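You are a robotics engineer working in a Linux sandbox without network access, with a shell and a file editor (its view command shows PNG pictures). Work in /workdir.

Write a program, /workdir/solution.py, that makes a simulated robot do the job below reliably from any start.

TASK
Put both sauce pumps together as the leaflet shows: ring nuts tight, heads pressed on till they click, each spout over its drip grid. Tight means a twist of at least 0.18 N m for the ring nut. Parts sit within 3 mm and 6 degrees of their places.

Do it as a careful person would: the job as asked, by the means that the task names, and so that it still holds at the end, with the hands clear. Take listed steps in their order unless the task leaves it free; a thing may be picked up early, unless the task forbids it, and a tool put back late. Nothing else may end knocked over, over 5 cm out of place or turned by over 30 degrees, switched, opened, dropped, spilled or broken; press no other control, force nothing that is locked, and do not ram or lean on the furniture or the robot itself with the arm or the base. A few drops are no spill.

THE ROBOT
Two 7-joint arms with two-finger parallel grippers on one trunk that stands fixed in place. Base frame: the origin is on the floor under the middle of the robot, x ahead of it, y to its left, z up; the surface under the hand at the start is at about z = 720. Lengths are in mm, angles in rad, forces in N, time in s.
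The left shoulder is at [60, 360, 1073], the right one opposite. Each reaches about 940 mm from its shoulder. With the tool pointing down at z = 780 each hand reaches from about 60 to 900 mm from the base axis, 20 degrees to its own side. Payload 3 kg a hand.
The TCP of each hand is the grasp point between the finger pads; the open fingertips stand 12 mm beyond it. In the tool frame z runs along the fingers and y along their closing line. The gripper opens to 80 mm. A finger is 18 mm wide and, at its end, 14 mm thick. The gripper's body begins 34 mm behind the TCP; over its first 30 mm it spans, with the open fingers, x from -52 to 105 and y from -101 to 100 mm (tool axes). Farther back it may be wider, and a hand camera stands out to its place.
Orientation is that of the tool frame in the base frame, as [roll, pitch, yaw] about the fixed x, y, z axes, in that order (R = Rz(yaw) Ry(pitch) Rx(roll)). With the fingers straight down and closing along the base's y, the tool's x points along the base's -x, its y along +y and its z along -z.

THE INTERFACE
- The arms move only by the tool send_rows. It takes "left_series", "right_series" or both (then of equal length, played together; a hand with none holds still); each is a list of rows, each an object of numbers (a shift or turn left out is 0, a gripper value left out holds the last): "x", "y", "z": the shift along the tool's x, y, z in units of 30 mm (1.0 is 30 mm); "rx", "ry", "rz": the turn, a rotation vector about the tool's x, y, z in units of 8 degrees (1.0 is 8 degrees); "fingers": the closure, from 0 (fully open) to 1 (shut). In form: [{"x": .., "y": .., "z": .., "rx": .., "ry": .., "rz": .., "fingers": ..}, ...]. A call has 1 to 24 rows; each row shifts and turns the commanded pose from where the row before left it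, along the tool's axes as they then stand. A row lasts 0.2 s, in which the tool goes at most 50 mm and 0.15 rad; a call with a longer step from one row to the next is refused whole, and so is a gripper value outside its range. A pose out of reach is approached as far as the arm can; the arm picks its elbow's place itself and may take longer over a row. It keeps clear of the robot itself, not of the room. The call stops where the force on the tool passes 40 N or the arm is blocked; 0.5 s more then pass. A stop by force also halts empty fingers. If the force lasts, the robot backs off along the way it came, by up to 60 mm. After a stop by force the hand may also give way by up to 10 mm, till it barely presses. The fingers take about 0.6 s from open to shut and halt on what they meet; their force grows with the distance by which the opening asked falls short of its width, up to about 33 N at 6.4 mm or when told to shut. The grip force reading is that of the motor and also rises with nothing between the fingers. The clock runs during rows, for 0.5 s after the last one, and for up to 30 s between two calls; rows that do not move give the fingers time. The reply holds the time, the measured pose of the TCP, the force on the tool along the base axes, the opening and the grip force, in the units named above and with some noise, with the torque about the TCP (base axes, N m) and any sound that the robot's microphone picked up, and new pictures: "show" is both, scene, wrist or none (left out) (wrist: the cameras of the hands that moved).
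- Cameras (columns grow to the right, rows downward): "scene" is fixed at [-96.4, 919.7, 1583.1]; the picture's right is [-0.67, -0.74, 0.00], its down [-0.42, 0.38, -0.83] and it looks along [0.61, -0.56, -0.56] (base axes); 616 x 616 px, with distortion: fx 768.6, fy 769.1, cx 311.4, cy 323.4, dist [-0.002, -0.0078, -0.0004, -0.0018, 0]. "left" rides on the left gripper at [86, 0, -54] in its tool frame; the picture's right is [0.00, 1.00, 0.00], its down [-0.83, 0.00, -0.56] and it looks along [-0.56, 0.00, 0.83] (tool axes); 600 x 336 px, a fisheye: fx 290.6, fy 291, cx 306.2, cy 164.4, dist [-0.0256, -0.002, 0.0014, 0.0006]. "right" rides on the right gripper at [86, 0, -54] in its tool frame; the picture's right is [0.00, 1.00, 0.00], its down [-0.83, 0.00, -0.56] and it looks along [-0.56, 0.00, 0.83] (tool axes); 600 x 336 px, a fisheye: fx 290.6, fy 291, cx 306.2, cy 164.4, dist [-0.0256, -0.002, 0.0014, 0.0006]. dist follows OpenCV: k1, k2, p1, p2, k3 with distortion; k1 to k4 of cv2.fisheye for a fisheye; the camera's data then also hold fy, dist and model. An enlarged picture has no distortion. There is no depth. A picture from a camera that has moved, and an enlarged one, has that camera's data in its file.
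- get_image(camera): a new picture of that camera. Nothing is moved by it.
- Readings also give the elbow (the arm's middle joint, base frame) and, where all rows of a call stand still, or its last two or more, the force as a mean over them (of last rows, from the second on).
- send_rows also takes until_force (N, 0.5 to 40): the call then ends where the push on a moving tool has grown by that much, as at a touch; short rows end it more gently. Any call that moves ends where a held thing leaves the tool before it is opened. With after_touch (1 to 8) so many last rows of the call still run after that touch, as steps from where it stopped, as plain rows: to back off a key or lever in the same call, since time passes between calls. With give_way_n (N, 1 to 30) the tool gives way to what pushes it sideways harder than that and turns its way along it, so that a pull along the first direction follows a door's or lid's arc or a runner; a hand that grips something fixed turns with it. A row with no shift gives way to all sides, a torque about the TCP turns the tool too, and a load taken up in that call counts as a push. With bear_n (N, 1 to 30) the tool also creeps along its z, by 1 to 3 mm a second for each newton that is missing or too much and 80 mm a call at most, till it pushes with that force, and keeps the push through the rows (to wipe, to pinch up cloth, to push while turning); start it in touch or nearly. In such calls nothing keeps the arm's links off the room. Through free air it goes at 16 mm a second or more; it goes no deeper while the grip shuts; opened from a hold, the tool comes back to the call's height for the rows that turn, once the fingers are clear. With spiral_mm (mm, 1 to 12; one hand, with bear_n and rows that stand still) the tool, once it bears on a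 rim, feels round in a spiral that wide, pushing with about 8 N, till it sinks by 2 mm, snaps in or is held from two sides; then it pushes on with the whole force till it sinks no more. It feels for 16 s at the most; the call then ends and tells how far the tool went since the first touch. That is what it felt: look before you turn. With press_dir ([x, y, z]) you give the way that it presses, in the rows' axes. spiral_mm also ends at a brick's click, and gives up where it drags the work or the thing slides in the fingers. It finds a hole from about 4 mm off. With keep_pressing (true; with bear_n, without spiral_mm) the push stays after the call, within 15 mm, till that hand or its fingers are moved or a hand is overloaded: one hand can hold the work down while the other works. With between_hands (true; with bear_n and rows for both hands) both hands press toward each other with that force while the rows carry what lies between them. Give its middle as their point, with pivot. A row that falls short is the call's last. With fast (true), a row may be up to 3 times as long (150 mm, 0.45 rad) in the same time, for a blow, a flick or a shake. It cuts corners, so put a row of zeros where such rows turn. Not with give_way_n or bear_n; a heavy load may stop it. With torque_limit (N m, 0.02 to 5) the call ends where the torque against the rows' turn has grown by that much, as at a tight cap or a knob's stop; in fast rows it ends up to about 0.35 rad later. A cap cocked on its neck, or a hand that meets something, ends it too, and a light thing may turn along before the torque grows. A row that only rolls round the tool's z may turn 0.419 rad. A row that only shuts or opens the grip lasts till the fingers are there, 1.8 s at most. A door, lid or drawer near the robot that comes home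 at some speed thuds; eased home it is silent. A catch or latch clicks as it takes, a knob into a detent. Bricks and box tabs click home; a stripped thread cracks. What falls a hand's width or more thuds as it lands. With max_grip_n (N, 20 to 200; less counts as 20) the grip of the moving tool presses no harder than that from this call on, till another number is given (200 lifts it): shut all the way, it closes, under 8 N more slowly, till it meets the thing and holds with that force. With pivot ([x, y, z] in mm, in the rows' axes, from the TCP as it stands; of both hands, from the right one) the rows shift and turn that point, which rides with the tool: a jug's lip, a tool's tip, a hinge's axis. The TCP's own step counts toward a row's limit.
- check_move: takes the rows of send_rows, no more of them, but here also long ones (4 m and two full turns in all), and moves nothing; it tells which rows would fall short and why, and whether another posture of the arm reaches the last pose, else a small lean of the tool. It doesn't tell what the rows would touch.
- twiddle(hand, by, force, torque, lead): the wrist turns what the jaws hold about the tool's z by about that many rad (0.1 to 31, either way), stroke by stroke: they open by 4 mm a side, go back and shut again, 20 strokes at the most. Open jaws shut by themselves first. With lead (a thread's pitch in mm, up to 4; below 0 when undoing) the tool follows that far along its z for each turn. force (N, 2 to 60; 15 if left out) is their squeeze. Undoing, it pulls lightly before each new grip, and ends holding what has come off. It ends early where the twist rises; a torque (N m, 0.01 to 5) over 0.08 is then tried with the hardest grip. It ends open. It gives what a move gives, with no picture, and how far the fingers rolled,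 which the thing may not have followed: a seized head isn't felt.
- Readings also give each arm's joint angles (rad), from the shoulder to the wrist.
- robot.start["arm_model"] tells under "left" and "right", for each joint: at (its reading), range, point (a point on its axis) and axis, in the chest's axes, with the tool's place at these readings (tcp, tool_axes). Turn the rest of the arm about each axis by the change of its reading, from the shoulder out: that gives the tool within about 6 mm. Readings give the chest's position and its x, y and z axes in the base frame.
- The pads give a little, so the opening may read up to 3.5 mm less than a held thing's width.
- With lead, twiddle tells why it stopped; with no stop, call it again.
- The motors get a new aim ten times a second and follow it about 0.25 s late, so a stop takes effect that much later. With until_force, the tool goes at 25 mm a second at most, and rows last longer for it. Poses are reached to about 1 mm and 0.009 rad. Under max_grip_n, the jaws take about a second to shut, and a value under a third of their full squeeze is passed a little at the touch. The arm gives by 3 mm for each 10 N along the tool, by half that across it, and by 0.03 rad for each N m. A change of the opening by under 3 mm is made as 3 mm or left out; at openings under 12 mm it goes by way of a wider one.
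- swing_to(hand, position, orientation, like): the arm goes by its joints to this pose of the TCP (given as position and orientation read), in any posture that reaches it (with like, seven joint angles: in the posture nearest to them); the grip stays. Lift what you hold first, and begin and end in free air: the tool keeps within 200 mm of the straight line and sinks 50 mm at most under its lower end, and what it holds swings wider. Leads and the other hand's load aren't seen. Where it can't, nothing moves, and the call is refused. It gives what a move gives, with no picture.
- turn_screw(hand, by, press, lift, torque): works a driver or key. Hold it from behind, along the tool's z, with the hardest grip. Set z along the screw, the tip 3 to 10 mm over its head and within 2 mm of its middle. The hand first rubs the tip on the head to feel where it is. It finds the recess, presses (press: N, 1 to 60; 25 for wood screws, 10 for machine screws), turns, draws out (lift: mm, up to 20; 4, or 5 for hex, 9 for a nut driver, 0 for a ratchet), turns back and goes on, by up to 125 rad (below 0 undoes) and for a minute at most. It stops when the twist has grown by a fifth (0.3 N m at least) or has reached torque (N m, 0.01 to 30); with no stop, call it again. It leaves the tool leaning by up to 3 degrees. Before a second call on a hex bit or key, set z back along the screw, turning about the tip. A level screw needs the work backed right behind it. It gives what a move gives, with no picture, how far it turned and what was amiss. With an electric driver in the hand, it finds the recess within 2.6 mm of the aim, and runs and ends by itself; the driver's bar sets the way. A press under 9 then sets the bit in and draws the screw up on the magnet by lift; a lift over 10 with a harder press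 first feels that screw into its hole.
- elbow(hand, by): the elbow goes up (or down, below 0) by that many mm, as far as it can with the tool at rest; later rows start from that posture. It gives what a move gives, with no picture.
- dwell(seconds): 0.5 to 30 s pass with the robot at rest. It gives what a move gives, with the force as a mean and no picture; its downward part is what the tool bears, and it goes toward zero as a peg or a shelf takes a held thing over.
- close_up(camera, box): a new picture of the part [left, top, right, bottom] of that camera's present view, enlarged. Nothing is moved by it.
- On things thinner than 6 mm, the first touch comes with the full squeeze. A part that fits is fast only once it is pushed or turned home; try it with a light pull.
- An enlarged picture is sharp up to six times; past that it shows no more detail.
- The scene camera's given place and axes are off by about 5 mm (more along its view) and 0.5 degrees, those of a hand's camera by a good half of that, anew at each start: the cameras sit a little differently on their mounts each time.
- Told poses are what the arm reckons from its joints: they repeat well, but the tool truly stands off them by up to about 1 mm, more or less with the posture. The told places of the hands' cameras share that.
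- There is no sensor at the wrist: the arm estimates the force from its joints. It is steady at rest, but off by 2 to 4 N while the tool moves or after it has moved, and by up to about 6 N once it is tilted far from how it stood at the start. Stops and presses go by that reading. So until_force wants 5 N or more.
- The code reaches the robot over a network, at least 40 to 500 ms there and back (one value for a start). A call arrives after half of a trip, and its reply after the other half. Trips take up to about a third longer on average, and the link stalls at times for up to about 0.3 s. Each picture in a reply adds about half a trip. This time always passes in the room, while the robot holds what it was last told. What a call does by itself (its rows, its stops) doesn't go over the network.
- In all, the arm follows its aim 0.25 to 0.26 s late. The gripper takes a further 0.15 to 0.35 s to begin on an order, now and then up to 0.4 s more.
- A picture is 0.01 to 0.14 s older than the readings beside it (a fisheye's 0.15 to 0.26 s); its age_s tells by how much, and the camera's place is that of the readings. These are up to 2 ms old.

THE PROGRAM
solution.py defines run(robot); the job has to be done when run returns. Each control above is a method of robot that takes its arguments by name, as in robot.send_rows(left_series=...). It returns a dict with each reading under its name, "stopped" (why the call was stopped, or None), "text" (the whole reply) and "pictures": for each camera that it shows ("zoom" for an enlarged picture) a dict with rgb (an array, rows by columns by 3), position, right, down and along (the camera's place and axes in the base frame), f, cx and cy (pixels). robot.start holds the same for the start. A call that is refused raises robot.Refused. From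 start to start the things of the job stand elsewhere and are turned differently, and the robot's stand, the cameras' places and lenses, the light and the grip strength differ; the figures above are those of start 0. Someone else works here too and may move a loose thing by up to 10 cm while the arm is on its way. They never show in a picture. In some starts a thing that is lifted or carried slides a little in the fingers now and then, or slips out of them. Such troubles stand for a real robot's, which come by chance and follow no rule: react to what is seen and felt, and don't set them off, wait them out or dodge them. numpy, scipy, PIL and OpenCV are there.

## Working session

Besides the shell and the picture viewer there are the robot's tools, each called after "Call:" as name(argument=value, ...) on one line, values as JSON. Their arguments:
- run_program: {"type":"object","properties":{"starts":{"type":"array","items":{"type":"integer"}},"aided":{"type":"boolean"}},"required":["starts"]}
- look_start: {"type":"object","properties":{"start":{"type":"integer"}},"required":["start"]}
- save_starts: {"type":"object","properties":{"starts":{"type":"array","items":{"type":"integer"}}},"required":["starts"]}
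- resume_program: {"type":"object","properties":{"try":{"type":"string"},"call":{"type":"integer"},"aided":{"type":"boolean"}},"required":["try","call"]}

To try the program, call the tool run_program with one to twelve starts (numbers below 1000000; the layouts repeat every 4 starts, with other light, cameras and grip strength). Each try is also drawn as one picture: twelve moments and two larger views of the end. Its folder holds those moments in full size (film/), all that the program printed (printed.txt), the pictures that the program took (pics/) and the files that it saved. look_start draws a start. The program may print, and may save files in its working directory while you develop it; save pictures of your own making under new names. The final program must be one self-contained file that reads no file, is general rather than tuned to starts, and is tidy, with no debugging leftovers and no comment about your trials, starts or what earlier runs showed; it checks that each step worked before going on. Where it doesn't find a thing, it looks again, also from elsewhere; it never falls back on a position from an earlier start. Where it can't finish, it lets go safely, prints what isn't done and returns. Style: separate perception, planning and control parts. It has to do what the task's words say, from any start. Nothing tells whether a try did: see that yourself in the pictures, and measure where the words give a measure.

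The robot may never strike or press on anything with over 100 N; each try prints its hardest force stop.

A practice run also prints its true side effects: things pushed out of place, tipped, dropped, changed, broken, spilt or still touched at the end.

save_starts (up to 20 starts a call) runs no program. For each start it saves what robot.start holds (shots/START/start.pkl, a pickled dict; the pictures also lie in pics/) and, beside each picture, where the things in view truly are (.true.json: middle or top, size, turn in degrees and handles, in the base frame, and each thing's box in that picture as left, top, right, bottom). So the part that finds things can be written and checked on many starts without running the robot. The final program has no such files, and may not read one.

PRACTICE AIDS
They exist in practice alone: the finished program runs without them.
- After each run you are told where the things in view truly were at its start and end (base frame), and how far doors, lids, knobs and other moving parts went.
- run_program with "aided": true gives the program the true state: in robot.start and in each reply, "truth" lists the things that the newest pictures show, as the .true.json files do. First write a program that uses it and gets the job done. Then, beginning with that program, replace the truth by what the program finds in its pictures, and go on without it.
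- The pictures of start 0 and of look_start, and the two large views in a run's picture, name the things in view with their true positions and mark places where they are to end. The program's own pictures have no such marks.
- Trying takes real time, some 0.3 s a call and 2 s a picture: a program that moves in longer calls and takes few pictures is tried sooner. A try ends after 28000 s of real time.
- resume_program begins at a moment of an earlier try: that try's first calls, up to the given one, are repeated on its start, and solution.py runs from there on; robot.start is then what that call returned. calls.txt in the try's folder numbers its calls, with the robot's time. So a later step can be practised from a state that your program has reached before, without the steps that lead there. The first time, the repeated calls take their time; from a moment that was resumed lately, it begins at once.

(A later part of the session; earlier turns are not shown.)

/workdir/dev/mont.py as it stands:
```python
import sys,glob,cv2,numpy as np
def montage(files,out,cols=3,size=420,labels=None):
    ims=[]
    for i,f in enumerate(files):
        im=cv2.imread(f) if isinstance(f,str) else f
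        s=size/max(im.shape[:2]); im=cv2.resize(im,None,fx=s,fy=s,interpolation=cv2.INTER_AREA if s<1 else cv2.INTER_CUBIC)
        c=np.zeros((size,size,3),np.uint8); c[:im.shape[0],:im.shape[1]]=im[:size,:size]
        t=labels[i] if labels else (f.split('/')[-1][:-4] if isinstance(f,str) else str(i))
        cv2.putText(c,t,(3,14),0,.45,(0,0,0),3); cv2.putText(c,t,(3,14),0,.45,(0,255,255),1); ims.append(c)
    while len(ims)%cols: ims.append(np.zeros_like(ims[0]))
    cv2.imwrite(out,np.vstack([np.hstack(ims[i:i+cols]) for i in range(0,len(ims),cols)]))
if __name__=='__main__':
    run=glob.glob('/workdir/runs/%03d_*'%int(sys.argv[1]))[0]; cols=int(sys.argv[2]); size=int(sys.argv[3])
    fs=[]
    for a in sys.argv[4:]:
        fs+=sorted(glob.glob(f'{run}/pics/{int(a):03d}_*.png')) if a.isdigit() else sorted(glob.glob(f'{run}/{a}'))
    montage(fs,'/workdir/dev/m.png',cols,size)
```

```bash
cd /workdir; cat dev/env.py; cat dev/xl.py; cat dev/t52.py; diff -r src_v8 src
```

```text
import glob,pickle,json,time,sys
for _f in sorted(glob.glob('/workdir/src/[a-y]_*.py')): exec(compile(open(_f).read(),_f,'exec'))
from mont import montage
np.set_printoptions(precision=2,suppress=True,linewidth=170)
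def draw(view,bodies,others=(),scale=1,color=(0,255,0)):
    im=cv2.resize(view.rgb[...,::-1].copy(),None,fx=scale,fy=scale,interpolation=cv2.INTER_CUBIC)
    for b in bodies:
        P,T,w=view.edges(b,others,5/view.scale(b.middle))
        for u in view.project(P):
            u=(u+.5)*scale-.5; cv2.circle(im,(int(u[0]*16),int(u[1]*16)),10,color,-1,cv2.LINE_AA,4)
    return im
def truth(s): return json.load(open(glob.glob(f'/workdir/shots/{s}/pics/*scene*.true.json')[0]))['things']
def survey_views(s):
    mounts={'left':Pose(),'right':Pose()}; V=[]
    for n in (4,8,11,15,18,21,25,28,31):
        d=pickle.load(open(f'/workdir/runs/010_start{s}/v{n:03d}.pkl','rb')); h=d['cam']; st=d['state']
        tp=Pose(st[h+'_position'],Rotation.from_euler('xyz',st[h+'_orientation']).as_matrix())
        s0=pickle.load(open(f'/workdir/shots/{s}/start.pkl','rb')); lens=Pose(s0[h+'_position'],Rotation.from_euler('xyz',s0[h+'_orientation']).as_matrix()).local(s0['pictures'][h]['position'])
        tp=tp.shifted(d['pic']['position']-tp.apply(lens)); V.append(View(d['pic'],tp,80,mounts[h]))
    return V,mounts

KINDS={k.name:k for k in [STATION]+[k for k,_ in INVENTORY]}

def layout(i):
    P,g=pickle.load(open(f'/workdir/dev/lay{i}.pkl','rb')); sc=Scene(); P=[Part(KINDS[n],Pose(p,R)) for n,p,R in P]; sc.station,sc.parts,sc.ground=P[0],P[1:],g; return sc

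exec(open('/workdir/dev/tail.py').read().split('def checkpoint')[0].replace('isinstance(o, Spy)','False'))
def note(*a): pass
def case(run,name):
    d=_Unpick(open(glob.glob(f'/workdir/runs/{run}*/{name}*.pkl')[0],'rb')).load(); v=d['view']; pic=v['picture']; pic['rgb']=cv2.imread(v['file'])[...,::-1].copy()
    d['view']=View(pic,v['tool'],v['opening'],v['mount']); return d
def job_at(run,n): return _Unpick(open(glob.glob(f'/workdir/runs/{run}*/job{n:04d}.pkl')[0],'rb')).load()
def survey_of(run,k=0):
    raw=_Unpick(open(sorted(glob.glob(f'/workdir/runs/{run}*/survey*.pkl'))[k],'rb')).load(); mounts={}; V=[]
    for pic,tool,opening,mid in raw:
        pic=dict(pic); pic['rgb']=cv2.imread(pic['file'])[...,::-1].copy(); V.append(View(pic,tool,opening,mounts.setdefault(mid,Pose())))
    return V,list(mounts.values())
def errors(scene,lay):
    out=[]
    for t in truth(lay):
        c=np.array(t['centre'])[:2]; P=[p for p in [scene.station]+scene.parts if p.kind.name.split()[-1]==t['name'].split()[-1] and 'head' not in p.kind.name]
        if P:
            e=min((p.pose.p[:2]-c for p in P),key=np.linalg.norm); out.append((t['name'],e))
    return out
def full_views(run,calls,job):
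    """views of whole-frame pictures rebuilt from the saved camera data"""
    d=glob.glob(f'/workdir/runs/{run}*')[0]; V=[]
    for n,side in calls:
        if os.path.exists(f'{d}/v{n:04d}.pkl'):
            v=_Unpick(open(f'{d}/v{n:04d}.pkl','rb')).load(); pic=v['picture']; pic['rgb']=cv2.imread(v['file'])[...,::-1].copy(); V.append(View(pic,v['tool'],v['opening'],v['mount'])); continue
        hand=job.bench.hands[side=='l']
        k=sorted(glob.glob(d+'/p*_zoom.jpg')).index(f'{d}/p{n:04d}_zoom.jpg'); pic=json.load(open(sorted(glob.glob(d+'/pics/*_zoom.json'),key=lambda f:int(os.path.basename(f).split('_')[0]))[k])); pic['rgb']=cv2.imread(f'{d}/p{n:04d}_zoom.jpg')[...,::-1].copy()
        raw=[r for r in _Unpick(open(sorted(glob.glob(d+'/survey*.pkl'))[0],'rb')).load()][0 if side=='r' else -1]
        rel=raw[1].R.T@camera_pose(raw[0]).R; cam=camera_pose(pic); R=cam.R@rel.T
        told=raw[1].local(raw[0]['position'])
        V.append(View(pic,Pose(cam.p-R@told,R),60,hand.mount))
    return V

def experiment(job):
    pump = job.pumps[1]
    scene = job.bench.scene
    scene.mistaken = []
    if scene.missing():
        scene.last_seen = np.array([900., -30, 723]); job.bench.seek(0)
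    log('RESULT', job.persist(Fitting(job.bench, pump, LEAFLET[1])))
from env import *
class H:
    def __init__(s,st,side): s.arm=Arm(st,side); s.side=side
L=int(sys.argv[1])
sc=layout(L); st=pickle.load(open(f'/workdir/shots/{L}/start.pkl','rb')); hands=[H(st,'right'),H(st,'left')]
sc.parts=[p for p in sc.parts if p.kind not in (LID,GRID)]
def tl(R): return np.degrees(np.arctan2(-R[2,0],-R[2,2]))
pump=Pump(sc.station,1,'red'); goal=Goal(pump.pose(LEAFLET[2],36,sc.station),[])
for part in sc.loose(BARREL):
    keep=part.pose; sh=min((h.arm.shoulder for h in hands),key=lambda s:np.linalg.norm(s-keep.p)); print(keep.p.round(),np.linalg.norm((keep.p-sh)[:2]).round())
    for yaw in range(0,360,30):
        part.pose=Pose(keep.p+about('z',yaw)@[60,0,0],about('z',yaw))@BARREL.stances[1]; t=time.time()
        if any(overlap(part,o) for o in sc.bodies(part)): continue
        r=plan_move(hands,sc,part,goal)
        print(' ',yaw,np.linalg.norm((part.middle-sh)[:2]).round(),'route %.1f'%route_cost(r),[T.way+' '+T.part.kind.name[-6:] for T in r] if route_cost(r)<1e9 else '','%.1fs'%(time.time()-t))
    part.pose=keep
diff -r src_v8/b_models.py src/b_models.py
113a114
>     flats: tuple = ()   # places on it by which fingertips can rub it along the mat
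138c139
<            floor=12, widths=(41.2,))
---
>            floor=12, widths=(41.2,), flats=(*cross_of(42, 42, 10), *itertools.product((-42, 42), (-42, 42), [10])))
diff -r src_v8/d_scene.py src/d_scene.py
283a284
>             low_places = (places + ledges[:, None] / 2 * UP)[ledges < 2 * APRON_TOP]
285c286
<                 for _, part in sightings(kind, stance, views, fixed + self.loose(kind), places[ledges == 0]):
---
>                 for _, part in sightings(kind, stance, views, fixed[1:] + self.loose(kind), low_places):
diff -r src_v8/e_planning.py src/e_planning.py
58c58
< FINGER_PLAY = 5.0
---
> FINGER_PLAY, RUBBING_OPENING = 5.0, 14.0
289c289
< # A transfer's way is to carry the part, to pass it to the other hand, to tip it over or to haul it along the mat.
---
> # A transfer's way is to carry the part, to pass it to the other hand, to tip it over, or to haul or rub it along.
391,392c391,392
< def plan_shove(hands, part, relief, tips, shift, line=np.zeros(3)):
<     """The best way to shift the open hand from astride a part, with its fingertips level with a point.
---
> def plan_shove(hands, part, relief, tips, shift, opening=FULL_OPENING, line=np.zeros(3)):
>     """The best way to shift a hand from astride or just over a part, with its fingertips level with a point.
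395c395
<     best = Transfer(np.inf, hands[0], part, Pose(), FULL_OPENING, part.pose.shifted(shift))
---
>     best = Transfer(np.inf, hands[0], part, Pose(), opening - 2 * FINGER_PLAY, part.pose.shifted(shift))
402c402
<     positions, outline = tips - FINGERTIP * rotations[:, :, 2], near_hand(FULL_OPENING)
---
>     positions, outline = tips - FINGERTIP * rotations[:, :, 2], near_hand(opening)
406,407c406,407
<         for offset in (0 * shift, shift):
<             costs[which] += relief.crowding(hand.arm, positions[which] + offset, rotations[which], FULL_OPENING)
---
>         for offset in (-5 * UP, shift - 5 * UP):
>             costs[which] += relief.crowding(hand.arm, positions[which] + offset, rotations[which], opening)
420c420
<     shove = plan_shove(hands, part, relief, tips, 60 * forward, forward)
---
>     shove = plan_shove(hands, part, relief, tips, 60 * forward, line=forward)
425c425
<     """The pull that draws a fallen part towards the robot, pinched in whatever way the fingers get round it."""
---
>     """The pull that draws a part towards the robot: pinched however the fingers get round it, or rubbed along."""
428,431c428,435
<     for turn, share in itertools.product((0, 35, -35, 70, -70), (0.5, 0.2, 0.8)):
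<         tips = part.pose.apply(share * part.shape.height * UP)
<         shove = plan_shove(hands, part, relief, tips, 70 * about("z", turn) @ inward)
<         hauls.append(shove._replace(cost=shove.cost + 10 * TRANSFER_COST + (turn / 25) ** 2, way="haul"))
---
>     if part.kind.flats:
>         way, opening, points = "rub", RUBBING_OPENING, np.array(part.kind.flats) + FINGERTIP * UP
>     else:
>         way, opening, points = "haul", FULL_OPENING, np.outer((0.5, 0.2, 0.8), part.shape.height * UP)
>     for turn, tips in itertools.product((0, 35, -35, 70, -70), part.pose.apply(points)):
>         if (tips - part.middle) @ inward > -30:
>             shove = plan_shove(hands, part, relief, tips, 70 * about("z", turn) @ inward, opening)
>             hauls.append(shove._replace(cost=shove.cost + 10 * TRANSFER_COST + (turn / 25) ** 2, way=way))
436c440
<     """The route of a part in any stance; for one that has fallen, it may be just a first step that sets it right."""
---
>     """The route of a part in any stance; for one that has fallen or is too far off, it may be just a first step."""
438,439c442,443
<         return plan_route(hands, part, goal, relief)
<     if part.kind.flip:
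---
>         route = plan_route(hands, part, goal, relief)
>     elif part.kind.flip:
443c447
<     if route_cost(route) > 10 * TRANSFER_COST:
---
>     if route_cost(route) > 10 * TRANSFER_COST and (part.kind.flats or not part.upright):
diff -r src_v8/f_control.py src/f_control.py
112a113,116
>     def rub(self, goal, force):
>         """Goes straight to a pose while bearing down with that force."""
>         self.glide([goal], 4.0, bear_n=force, press_dir=(-self.pose.R[2]).tolist())
> 
diff -r src_v8/g_bench.py src/g_bench.py
164,165c164,165
<         """Tips a part over or hauls it along, and looks where it has come to lie."""
<         hand, part, shift, lift = transfer.hand, transfer.part, transfer.goal.p - transfer.part.pose.p, 0
---
>         """Tips a part over or draws it along, and looks where it has come to lie."""
>         hand, part, shift = transfer.hand, transfer.part, transfer.goal.p - transfer.part.pose.p
168c168,171
<         if transfer.way == "haul":
---
>         if transfer.way == "rub":
>             hand.feel(hand.aim.raised(-FINGERTIP - 4), 1.0, force=5)
>             hand.rub(hand.aim.shifted(shift), 6)
>         elif transfer.way == "haul":
170,172c173,176
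<             lift = 5
<         start, end = hand.aim, hand.aim.shifted(shift)
<         hand.glide([start.raised(lift), end.raised(lift), end], 4.0, until_force=TOUCH_FORCE)
---
>             start, end = hand.aim, hand.aim.shifted(shift)
>             hand.glide([start.raised(5), end.raised(5), end], 4.0, until_force=TOUCH_FORCE)
>         else:
>             hand.feel(hand.aim.shifted(shift), 4.0)
```

```bash
cd /workdir; cat src/b_models.py; sed -n 1,300p src/e_planning.py
```

```text
# ======================================================================================
# MODELS: the station, the parts and the hand. Each part's frame is under its middle.
# ======================================================================================

WELL_X, WELL_Y, STATION_TOP = 29.0, 58.0, 92.0
SEAT_X, APRON_TOP = -58.0, 8.0
LABEL_X, LABEL_Z = -29.2, 60.3


def station_shape():
    front, back, apron, half, wall = -29, 87, -87, 116, 9
    walls = [(x, (-half, half)) for x in ((front, front + wall), (back - wall, back))]
    walls += [((front, back), y) for y in ((-wall, wall), (half - wall, half), (wall - half, -half))]
    shape = Shape([Box(x, y, (0, STATION_TOP)) for x, y in walls] + [Box((apron, back), (-half, half), (0, APRON_TOP))])
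    shape.rectangle((front, back), (-half, half), STATION_TOP)
    shape.line((apron, -half, APRON_TOP - 0.3), (apron, half, APRON_TOP - 0.3), 0.5)
    for side in (-1, 1):
        shape.solids.append(Box((SEAT_X - 24, SEAT_X + 24), side * WELL_Y + np.array([-29, 29]), (APRON_TOP, 14)))
        shape.rectangle((front + wall, back - wall), (side * wall, side * (half - wall)), STATION_TOP)
        shape.line((apron, side * half, APRON_TOP), (front, side * half, APRON_TOP), 0.5)
        shape.line((front, side * half, APRON_TOP), (front, side * half, STATION_TOP))
        shape.loop([(LABEL_X, side * WELL_Y + y, LABEL_Z + z) for y, z in ((-45, -20), (45, -20), (45, 20), (-45, 20))])
    return shape


def grid_shape():
    shape = Shape([Box((-20, 20), (-25, 25), (0, 15))]).rectangle((-20, 20), (-25, 25), 1)
    shape.rectangle((-19.3, 19.3), (-24.5, 24.5), 0.1)
    for x, y in itertools.product((-20, 20), (-25, 25)):
        shape.line((0.96 * x, y, 1), (0.96 * x, y, 10), 0.5).line((0, y, 15.1), (x, y, 15.1), 1.5)
    for y, side in itertools.product(np.linspace(-23.1, 23.1, 8), (-1, 1)):
        shape.line((20 * side, y - 1.5, 15.2), (20 * side, y + 1.5, 15.2))
        shape.line((-19, y + 2 * side, 15.1), (19, y + 2 * side, 15.1), 0.3)
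    return shape


def lid_shape():
    shape = Shape([Box((-55, 55), (-55, 55), (7, 10)), Box((-48, 48), (-48, 48), (0, 7)),
                   Tube(20.6, (10, 29.5), 16.5), Tube(20.6, (29.5, 31), 18)])
    shape.rectangle((-55, 55), (-55, 55), 10).rectangle((-55, 55), (-55, 55), 7, 0.5)
    return shape.ring(20.6, 31, 0.5).ring(18, 31, 0.5).ring(16.5, 29.5).ring(20.6, 10, 0.5).wall(20.6, (10, 19), 0.5)


def barrel_shape():
    shape = Shape([Tube(14.7, (0, 1.3)), Tube(16, (1.3, 80), 12.85), Tube(19.5, (80, 90.5), 12.85),
                   Tube(18.5, (90.5, 92), 14.35)])
    shape.ring(16, 1.3).wall(16, (1.3, 80)).ring(19.5, 80).wall(19.5, (80, 91))
    return shape.ring(19.5, 91).ring(18.5, 92, 0.5).ring(14.35, 92, 0.5).ring(12.85, 90.5)


def ball_shape():
    return Shape([Tube(5.6, (2.4, 13.6))]).sphere(7.9, 8)


def spring_shape():
    shape = Shape([Tube(11.7, (0, 47), 10.2), Tube(10.1, (47, 50), 10)]).wall(11.75, (3, 46))
    for z in range(8, 44, 5):
        shape.ring(11.75, z, 0.15)
    return shape.wire(11, (48.7, 48.7), (0, 1)).ring(11.8, 0.7)


def coil_shape(phase):
    """The spring's wire, for one of the ways in which the spring may be turned."""
    shape = Shape([Tube(9, (0, 46))]).wire(11, (1, 1), (0, 1), 3).wire(11, (49, 49), (0, 1), 3)
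    return shape.wire(11, (1, 49), (phase, phase + 9))


def plunger_shape():
    shape = Shape([Tube(12.5, (0, 11.5)), Tube(6, (11.5, 76.5)), Tube(4.5, (76.5, 78))])
    shape.ring(12.5, 0.4).ring(12.5, 11.5).wall(12.5, (0.4, 11.5)).ring(6, 11.5, 0.5).wall(6, (11.5, 76.5))
    return shape.ring(6, 76.5).ring(4.5, 78, 0.5)


def nut_shape():
    shape = Shape([Tube(26, (0, 22), 21.3), Tube(26, (22, 24.5), 6.45), Tube(24.5, (24.5, 26), 7.55)])
    shape.ring(26, 0).wall(26, (0, 24.5)).ring(26, 24.5).ring(24.5, 26, 0.5).ring(7.55, 26).ring(6.45, 24.9)
    return shape.ring(21.3, 1.2).ring(22.6, 0, 0.5).ring(6.45, 23, 0.5)


def collar_shape():
    shape = Shape([Tube(11, (0, 10.8), 6.35), Tube(10.8, (10.8, 12), 7.55)]).ring(11, 0.3).wall(11, (0.3, 11.7))
    return shape.ring(11, 11.8).ring(7.55, 12, 0.5).ring(6.35, 10.8)


def head_shape():
    shape = Shape([Tube(19, (1.2, 24.8)), Tube(17.6, (24.8, 26)), Tube(17.6, (0, 1.2), 7.4),
                   Box((0, 93.6), (-5.6, 5.6), (10.6, 19.3)), Box((84, 92), (-4, 4), (2, 10.6))])
    shape.ring(19, 1.2).wall(19, (1.2, 24.8)).ring(19, 24.8, 0.5).ring(17.6, 26, 0.5)
    shape.ring(6.15, 1.2, 3).ring(3.8, 2, 2, x=88)
    return shape.rectangle((0, 93.6), (-5.6, 5.6), 19.3).rectangle((0, 93.6), (-5.6, 5.6), 10.6)


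def cross_of(x, y, z):
    return (x, 0, z), (-x, 0, z), (0, y, z), (0, -y, z)


@dataclass(eq=False)
class Kind:
    name: str
    shape: Shape
    tint: str           # its colour
    core: tuple         # points of it that show that colour from all sides
    period: int = 0     # the turn (degrees) after which it looks the same; 0 if it is round
    stand: float = 0    # how high above the mat it waits
    falls: tuple = ()   # how it may lie after a fall: its lean and its turn about its own axis (degrees)
    even: bool = False  # whether either end may be its top
    sure: float = 0.48  # the match of its edges above which it counts as seen
    floor: float = 0    # how far down on it the fingertips reach
    ledge: float = 9    # how far from a fingertip's middle that depth is measured
    widths: tuple = ()  # what the fingers span along its y and, if it has flat sides, along its x
    waist: float = 0    # what they span halfway up, if that is less
    flats: tuple = ()   # places on it by which fingertips can rub it along the mat
    stroke: int = 0     # the turn (degrees) by which a hand screws it down at a time
    looks: tuple = ()   # finer shapes, of which one shows it as it is seen from close by

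    def stances(self):
        """Its poses over a point of the ground: as it waits, and as it may end up after a fall."""
        turns = [about("y", lean) @ about("z", spin) for lean, spin in self.falls]
        fallen = [Pose(-np.append(turn[:2] @ self.shape.middle, (self.shape.skin() @ turn[2]).min()), turn)
                  for turn in turns]
        return [Pose(self.stand * UP)] + [Pose()] * bool(self.stand) + fallen

    @property
    def flip(self):
        """The motion that turns it over within its own outline, if it is so squat that it may lie upside down."""
        return Pose(self.shape.height * UP, about("x", 180)) if UPSIDE_DOWN in self.falls else None


SAUCE_TINTS = ("red", "yellow")
ON_SIDE, UPSIDE_DOWN = (90, 0), (180, 0)
STATION = Kind("station", station_shape(), "sauce", period=360,
               core=tuple((LABEL_X, y, LABEL_Z + z) for y in (-92, 92, -24, 24) for z in (13, -13)))
GRID = Kind("drip grid", grid_shape(), "dark", cross_of(13, 17, 8), period=180, falls=(ON_SIDE, (90, 90), UPSIDE_DOWN),
            floor=4.5, widths=(50, 40))
LID = Kind("lid", lid_shape(), "dark", tuple(itertools.product((-44, 44, 0), (-44, 44), [9])), period=90,
           floor=12, widths=(41.2,), flats=(*cross_of(42, 42, 10), *itertools.product((-42, 42), (-42, 42), [10])))
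BARREL = Kind("barrel", barrel_shape(), "not mat", (*cross_of(14, 14, 84), *cross_of(11, 11, 12)), falls=((87.5, 0),),
              floor=81.5, widths=(39,), waist=32)
BALL = Kind("ball", ball_shape(), "blue", ((0, 0, 8),), stand=7, floor=4.5, ledge=2, widths=(16,))
SPRING = Kind("spring", spring_shape(), "busy", ((0, 0, 25), (0, 0, 10), (0, 0, 40)), falls=(ON_SIDE,), even=True,
              sure=0.35, floor=32, widths=(24,), looks=tuple(coil_shape(phase / 8) for phase in range(8)))
NUT = Kind("ring nut", nut_shape(), "dark", cross_of(18, 18, 13), falls=(ON_SIDE, UPSIDE_DOWN), sure=0.55,
           floor=15, ledge=0, widths=(52,), stroke=80)
COLLAR = Kind("portion collar", collar_shape(), "light", cross_of(9, 9, 11), falls=(ON_SIDE,), even=True, sure=0.55,
              floor=2.5, widths=(22,))
PLUNGERS = {tint: Kind(tint + " plunger", plunger_shape(), tint, ((0, 0, 6), (0, 0, 40), (0, 0, 70)),
                       falls=((95.7, 0),), floor=54, widths=(12,)) for tint in SAUCE_TINTS}
HEADS = {tint: Kind(tint + " head", head_shape(), tint, ((80, 0, 15), (45, 0, 15), *cross_of(13, 13, 13)), period=360,
                    falls=((90, 82), (90, -82), UPSIDE_DOWN), floor=5, widths=(38,)) for tint in SAUCE_TINTS}
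INVENTORY = [(LID, 2), (BARREL, 2), (NUT, 2), (GRID, 2)] + [(kind, 1) for kind in (*HEADS.values(), *PLUNGERS.values())]
INVENTORY += [(BALL, 2), (COLLAR, 2), (SPRING, 2)]
TALLEST_PART = 92.0
BALL_CUP = Shape([Tube(15, (-7, -4)), Tube(8.5, (-4, 1.5))])

FINGERTIP, FINGER_HALF_WIDTH, FULL_OPENING = 12.0, 9.0, 80.0
LENS = np.array([86.0, 0.0, -54.0])


@functools.lru_cache(maxsize=None)
def finger_shape(opening):
    """Both fingers in the tool's frame."""
    inner, across = opening / 2, (-FINGER_HALF_WIDTH, FINGER_HALF_WIDTH)
    return Shape([box for side in (-1, 1) for box in (
        Box(across, (side * inner, side * (inner + 15)), (-9, FINGERTIP)),
        Box((-10.5, 10.5), (side * (inner + 3), side * (inner + 27)), (-34, -9)))])


def pad_shape(opening):
    """The edges of the finger pads that their own camera sees best."""
    shape = Shape([Box((-1, 1), (-1, 1), (20, 22))])
    for side in (-1, 1):
        inner, outer, back, rim = side * (opening / 2 + np.array([2.5, 7.0, 5.9, 9.2]))
        shape.line((9, rim, -6), (9, rim, 6)).line((8, back, -9), (-6, back, -9))
        shape.line((9, inner, 8), (9, outer, 8)).line((-9, inner, -6.6), (-9, outer, -6.6))
    return shape


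PALM = Shape([Box((-18, 18), (-102, 102), (-50, -34)), Box((-25, 25), (-102, 102), (-75, -50)),
              Box((-32, 32), (-102, 102), (-105, -75)),
              Box((-52, -30), (-16, 16), (-85, -45)), Box((28, 80), (-12, 12), (-100, -70)),
              Box((74, 112), (-14, 14), (-84, -58)), Box((82, 101), (-14, 14), (-58, -47)), Tube(48, (-200, -105))])


# ======================================================================================
# PLANNING 1: the leaflet
# ======================================================================================


@dataclass(eq=False)
class Step:
    """A step of the leaflet. Its heights are those of the part's foot above the station's."""

    name: str
    kinds: dict          # the kind of part for each sauce
    guide: str           # what the part is lined up on
    datum: str           # what its place is checked against
    mouth: float         # where it begins to go in or on
    stop: float          # how far the hand takes it down
    rest: float          # where it ends
    lands: bool = True   # whether it is felt to land at the stop; if not, it is let fall from there
    fastened: bool = False
    x: float = WELL_X


def either(kind):
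    return dict.fromkeys(SAUCE_TINTS, kind)


LEAFLET = [Step("drip grid", either(GRID), "station", "station", 15, 11, 8, lands=False, x=SEAT_X),
           Step("lid", either(LID), "station", "station", 92, 85, 85),
           Step("barrel", either(BARREL), "lid", "lid", 116, 36, 36),
           Step("ball", either(BALL), "barrel", "barrel", 128, 128, 38, lands=False),
           Step("spring", either(SPRING), "barrel", "barrel", 128, 99, 43, lands=False),
           Step("plunger", PLUNGERS, "barrel", "barrel", 128, 96, 93, lands=False),
           Step("ring nut", either(NUT), "plunger", "lid", 171, 114, 106.5, fastened=True),
           Step("collar", either(COLLAR), "plunger", "ring nut", 171, 132.5, 132.5),
           Step("head", HEADS, "plunger", "ring nut", 171, 165.5, 157.5, fastened=True)]


class Pump:
    """One side of the station, with the colour of its sauce, the parts fitted there so far and the steps yet to do."""

    def __init__(self, station, side, tint):
        self.side, self.tint, self.parts, self.to_do = side, tint, {"station": station}, list(LEAFLET)

    def seat(self, step, height):
        return np.array([step.x, self.side * WELL_Y, height])

    def pose(self, step, height, base):
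        """The pose of a step's part at a height, facing the station's front, reckoned from a part that is fitted."""
        turn = base.pose.R if base.kind is STATION else self.parts["station"].pose.R
        return Pose(base.pose.p + turn @ (self.seat(step, height) - base.seat), turn @ about("z", 180))


# ======================================================================================
# PLANNING 2: reach, clearance, grasps, viewpoints and places to hand a part over
# ======================================================================================

FINGER_PLAY, RUBBING_OPENING = 5.0, 14.0
YAW_STEP = 10
TRANSFER_COST = 4.0
FITTING_CARE = 1.5
SWING_SAG = 65.0
CARRY_GAP, CARRY_HEIGHT = 20.0, 30.0
WRIST_RADIUS, EASY_REACH = 55.0, 790.0
BETWEEN_ARMS = (640, 0)


def tool_rotation(yaw, tilt):
    """Fingers down; a positive tilt points them along the yaw and lowers the camera."""
    return about("z", yaw) @ about("y", -tilt) @ np.diag([-1.0, 1.0, -1.0])


@functools.lru_cache(maxsize=None)
def shoving_rotations():
    return np.array([tool_rotation(yaw, tilt) for yaw in range(0, 360, 5) for tilt in range(-55, 56, 5)])


def near_hand(*openings):
    """Points on the fingers at these openings, and on as much of the palm as a part between them might touch."""
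    points = np.vstack([finger_shape(round(opening)).skin(8.0) for opening in openings] + [PALM.skin(20.0)])
    return points[np.linalg.norm(points, axis=1) < 130]


def placed(points, positions, rotations):
    """The points of a body at each of many poses."""
    return np.matmul(points.astype(np.float32), rotations.astype(np.float32).transpose(0, 2, 1)) + positions[:, None]


class Arm:
    """Where an arm reaches and in which posture, from the robot's model of it."""

    def __init__(self, start, side):
        model = start["arm_model"][side]
        joints = np.array(model["point"], float)
        hand, spindle = model["tcp"] - joints[5], np.array(model["axis"][6])
        self.sign = 1 if side == "left" else -1
        self.shoulder = start["chest position"] + joints[1] @ np.array(start["chest axes"])
        self.upper, self.fore = np.linalg.norm(joints[3] - joints[1]), np.linalg.norm(joints[5] - joints[3])
        self.length, self.offset = abs(hand @ spindle), np.linalg.norm(np.cross(hand, spindle))
        self.ranges = np.degrees(model["range"])

    def wrist(self, positions, rotations):
        """The wrist's place from the shoulder, and the last joint's angle (degrees)."""
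        axis, back = rotations[..., 2], -rotations[..., 0]
        flange = positions - self.length * axis - self.shoulder
        outward = unit(flange - (flange * axis).sum(-1, keepdims=True) * axis)
        twist = self.sign * np.degrees(np.arctan2((np.cross(back, outward) * axis).sum(-1), (back * outward).sum(-1)))
        middle = self.ranges[6].mean()
        return flange - self.offset * outward, middle + wrap(twist - middle)

    def underside(self, positions, rotations):
        """For each of many poses, points under the wrist and the end of the forearm."""
        wrist = self.wrist(positions, rotations)[0]
        across = unit(np.cross(rotations[..., 2], wrist))
        points = [wrist + side * across - back * unit(wrist)
                  for side in range(-90, 91, 30) for back in (-30, 10, 50, 110)]
        return self.shoulder + np.stack(points, -2) - WRIST_RADIUS * UP

    def slack(self, positions, rotations):
        """How far (mm) the arm is from being stretched straight."""
        return self.upper + self.fore - np.linalg.norm(self.wrist(positions, rotations)[0], axis=-1)

    def joints(self, positions, rotations):
        """Joint angles (degrees) near those that reach the poses with the elbow up."""
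        wrist, twist = self.wrist(positions, rotations)
        distance = np.linalg.norm(wrist, axis=-1)
        span = np.clip(distance, abs(self.upper - self.fore) + 1, self.upper + self.fore - 1)
        at_shoulder = np.arccos((self.upper ** 2 + span ** 2 - self.fore ** 2) / (2 * self.upper * span))
        at_elbow = np.arccos((self.upper ** 2 + self.fore ** 2 - span ** 2) / (2 * self.upper * self.fore))
        lean = np.arccos(wrist[..., 2] / distance) - at_shoulder - 0.255
        bend = math.pi - at_elbow + 0.467
        tilt = np.arctan2((rotations[..., 2] * unit(wrist * [1, 1, 0])).sum(-1), -rotations[..., 2, 2])
        heading, none = -self.sign * np.arctan2(wrist[..., 1], wrist[..., 0]), np.zeros_like(lean)
        nod = math.pi - lean - bend - tilt
        return np.degrees(np.stack([heading, lean, none, bend, none, nod, np.radians(twist)], -1))

    def strain(self, positions, rotations, rise=0.0):
        """The cost of tool poses, and of rising from them; infinite beyond reach."""
        slack = np.minimum(self.slack(positions, rotations), self.slack(positions + rise * UP, rotations))
        joints = self.joints(positions, rotations)
        spare = np.minimum(joints - self.ranges[:, 0], self.ranges[:, 1] - joints)[..., 5:].min(-1)
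        cost = (20 / np.maximum(slack, 1)) ** 2 + (joints[..., 6] / 130) ** 2 + (12 / np.maximum(spare, 1)) ** 2
        return np.where((slack > 4) & (spare > 10), cost, np.inf)

    def within_reach(self, pose):
        """The pose, drawn in towards the shoulder as far as needed."""
        while self.slack(pose.p, pose.R) < 4:
            pose = pose.shifted(2 * unit((self.shoulder - pose.p) * [1, 1, 0]))
        return pose

    def halfway(self, start, end):
        """An upright pose between two others, on the way round that the last joint has to take."""
        twist = np.mean([self.wrist(pose.p, pose.R)[1] for pose in (start, end)])
        poses = [Pose((start.p + end.p) / 2 + 40 * UP, tool_rotation(yaw, 0)) for yaw in range(0, 360, YAW_STEP)]
        return self.within_reach(min(poses, key=lambda pose: abs(self.wrist(pose.p, pose.R)[1] - twist)))


class Relief:
    """Distances from whatever stands on the bench, each thing taken as solid from its top down."""

    LAYER, LAYERS, FAR = 2.0, 120, 60

    def __init__(self, scene, *without):
        self.base, self.heights = scene.height, scene.heights(scene.bodies(*without), scene.ground)
        self.top = self.base + self.heights[self.heights > scene.ground].max(initial=CLUTTER_HEIGHT)
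        self.mishaps = scene.mishaps

    def distances(self):
        """Layer by layer, the distances sideways and in any direction."""
        beside, around = [], []
        for layer in range(self.LAYERS):
            free = (self.heights <= layer * self.LAYER).astype(np.uint8)
            gaps = (cv2.distanceTransform(free, cv2.DIST_L2, 3) - 0.5) * MAP_CELL
            beside.append(np.clip(gaps, 0, self.FAR if layer else 0).astype(np.uint8))
            around.append(np.minimum(beside[-1], around[-1] + int(self.LAYER)) if layer else beside[-1])
        return np.array(beside), np.array(around)

    def off_mat(self):
        """A map of the distances from the mat."""
        return ndimage.distance_transform_edt(self.heights < 0) * MAP_CELL

    def clearance(self, points, sideways=False):
        """The smallest distance of each row of points."""
        layers = np.clip((points[..., 2] - self.base) / self.LAYER + 0.45, 0, self.LAYERS - 1).astype(np.int32)
        return self.distances[0 if sideways else 1][(layers, *map_cells(points))].min(-1).astype(float)

    def crowding(self, arm, positions, rotations, opening):
        """The cost of hand poses for their nearness to things; infinite if they would touch."""
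        fingers = self.clearance(placed(finger_shape(round(opening)).skin(6.0), positions, rotations), sideways=True)
        palm = self.clearance(placed(PALM.skin(11.0), positions, rotations))
        wrist = self.clearance(arm.underside(positions, rotations))
        cost = sum((wanted / np.maximum(gap, 0.1)) ** 2 for gap, wanted in ((fingers, 5), (palm, 10), (wrist, 25)))
        return np.where((fingers >= 2) & (palm >= 4) & (wrist >= 15), cost, np.inf)

    def hiding(self, point, eyes):
        """For each eye, how much (0 to 1) the things round a point stand in the way of seeing it."""
        rays = point + unit(eyes - point)[:, None] * np.arange(24, 130, 4)[:, None]
        return np.clip(1 - self.clearance(rays) / 15, 0, 1)

    def reserve(self, points):
        """Marks the mat under and round the points as taken."""
        taken = np.zeros(MAP_SIZE, bool)
        taken[map_cells(points)] = True
        self.heights[ndimage.binary_dilation(taken, iterations=12) & (self.heights <= 0)] = 0.5


class Grasps:
    """The ways to hold a kind of part, as tool poses in its frame, in rows of one yaw each.

    Parts are held by their tops; one that has toppled can also be held low, at its waist."""

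    def __init__(self, kind):
        self.kind, flat = kind, len(kind.widths) > 1
        self.yaw_step = 90 if flat else YAW_STEP
        yaws, offsets = np.arange(0, 360, self.yaw_step), (0, -5, 5, -10, 10) if flat else (0, -4, 4, -7, 7, -10, 10)
        tilts = [(tilt, False) for tilt in range(-60, 61, 5)]
        tilts += list(itertools.product((-90, -75, 75, 90), (False, True))) * (bool(kind.falls) and not kind.flip)
        ways = [(yaw, tilt, low, offset) for yaw, (tilt, low), offset in itertools.product(yaws, tilts, offsets)]
        self.rows, self.rotations = len(yaws), np.array([tool_rotation(yaw, tilt) for yaw, tilt, _, _ in ways])
        yaws, tilts, low, offsets = np.array(ways).T
        self.widths = np.where(low, kind.waist or kind.widths[0], np.array(kind.widths)[yaws // 90 % len(kind.widths)])
        heading, lean = np.radians(yaws), np.radians(np.abs(tilts))
        heights = kind.floor + FINGERTIP * np.cos(lean) + kind.ledge * np.sin(lean) - low * kind.shape.height / 2
        self.positions = np.c_[offsets * np.cos(heading), offsets * np.sin(heading), heights]
        self.costs, shortfall = (tilts / 30) ** 2 + (offsets / (10 if flat else 7)) ** 2, -offsets * np.sign(tilts)
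        self.costs[(shortfall < 0) | (shortfall > 4 + np.abs(tilts) * (0.4 if flat else 0.1))] = np.inf
        for width in np.unique(self.widths):
            hand = near_hand(width + 4, width + 2 * FINGER_PLAY)
            which = np.flatnonzero(np.isfinite(self.costs) & (self.widths == width))
            touching = kind.shape.distance(placed(hand, self.positions[which], self.rotations[which])).min(1) < 1.5
            self.costs[which[touching]] = np.inf

    @staticmethod
    @functools.lru_cache(maxsize=None)
    def of(kind):
        return Grasps(kind)

    def pose(self, index):
        return Pose(self.positions[index], self.rotations[index])

    def site_costs(self, arm, pose, relief, wanted=True):
        """The cost of each grasp with the part at this pose."""
        pose = pose.at_height(max(pose.p[2], relief.base))
        positions, rotations = pose.apply(self.positions), pose.R @ self.rotations
        allowed = np.isfinite(self.costs) & wanted & (rotations[:, 2, 2] < -0.45)
        costs = np.where(allowed, arm.strain(positions, rotations, rise=90), np.inf)
        for width in np.unique(self.widths):
            which = np.flatnonzero(np.isfinite(costs) & (self.widths == width))
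            costs[which] += relief.crowding(arm, positions[which], rotations[which], width + 2 * FINGER_PLAY)
            costs[which] += 4 * relief.hiding(Part(self.kind, pose).crown, positions[which] + rotations[which] @ LENS)
        for mishap in relief.mishaps:
            near = np.linalg.norm(positions - mishap.p, axis=1) < 40
            costs += 4 * near * np.exp((np.einsum("nij,ij->n", rotations, mishap.R) - 3) / 0.15)
        return costs

    def blindness(self):
        """The cost of each grasp for having what is under the part at the picture's border, or behind the part."""
        lenses = self.positions + self.rotations @ LENS
        sights = np.einsum("ni,nij->nj", -8 * UP - lenses, self.rotations)
        angles = np.degrees(np.arctan2(-sights[:, 0], sights[:, 2]))
        aside = np.hypot(lenses[:, 0], lenses[:, 1]) - self.kind.shape.skin()[:, 1].max()
        return (np.maximum(20 - angles, 0) / 4) ** 2 + (np.maximum(35 - aside, 0) / 10) ** 2

    def fitting_costs(self, arm, goal, relief):
        """The cost of each grasp with the part at its goal, over the whole stroke if it is screwed down there."""
        costs = FITTING_CARE * self.site_costs(arm, goal.pose, relief).reshape(self.rows, -1)
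        stroke = [np.roll(costs, turn, 0) for turn in range(self.kind.stroke // self.yaw_step + 1)]
        return np.max(stroke, axis=0).ravel() + self.blindness()

    def turns(self):
        """By how many rows the part can be turned and look the same."""
        return range(0, self.rows, max(self.kind.period // self.yaw_step, 1))

    def best_turn(self, costs):
        """For each grasp, the least of the costs over the turns that leave the part looking the same."""
        rolled = np.array([np.roll(costs.reshape(self.rows, -1), -turn, 0).ravel() for turn in self.turns()])
        return rolled.min(0), np.array(self.turns())[rolled.argmin(0)] * self.yaw_step


def depth_of_grasp(part, tool):
    """How far below a part's top the fingertips are."""
    return part.crown[2] - tool.apply(finger_shape(round(part.kind.widths[0])).skin(10.0))[:, 2].min()


# A goal is where a part is to go, with the fitted parts that the hand need not avoid there.
Goal = namedtuple("Goal", "pose passed")
# A transfer's way is to carry the part, to pass it to the other hand, to tip it over, or to haul or rub it along.
Transfer = namedtuple("Transfer", "cost hand part grasp width goal way", defaults=["carry"])


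def plan_transfer(hand, part, source_costs, goal, goal_costs):
    """The best way for a hand to take a part to a goal, given what each grasp costs at either end."""
    grasps = Grasps.of(part.kind)
    goal_costs, turns = grasps.best_turn(goal_costs)
    costs = source_costs + goal_costs + grasps.costs
    best = int(costs.argmin())
    turned = goal @ Pose(R=about("z", turns[best]))
    return Transfer(costs[best], hand, part, grasps.pose(best), grasps.widths[best], turned)
```

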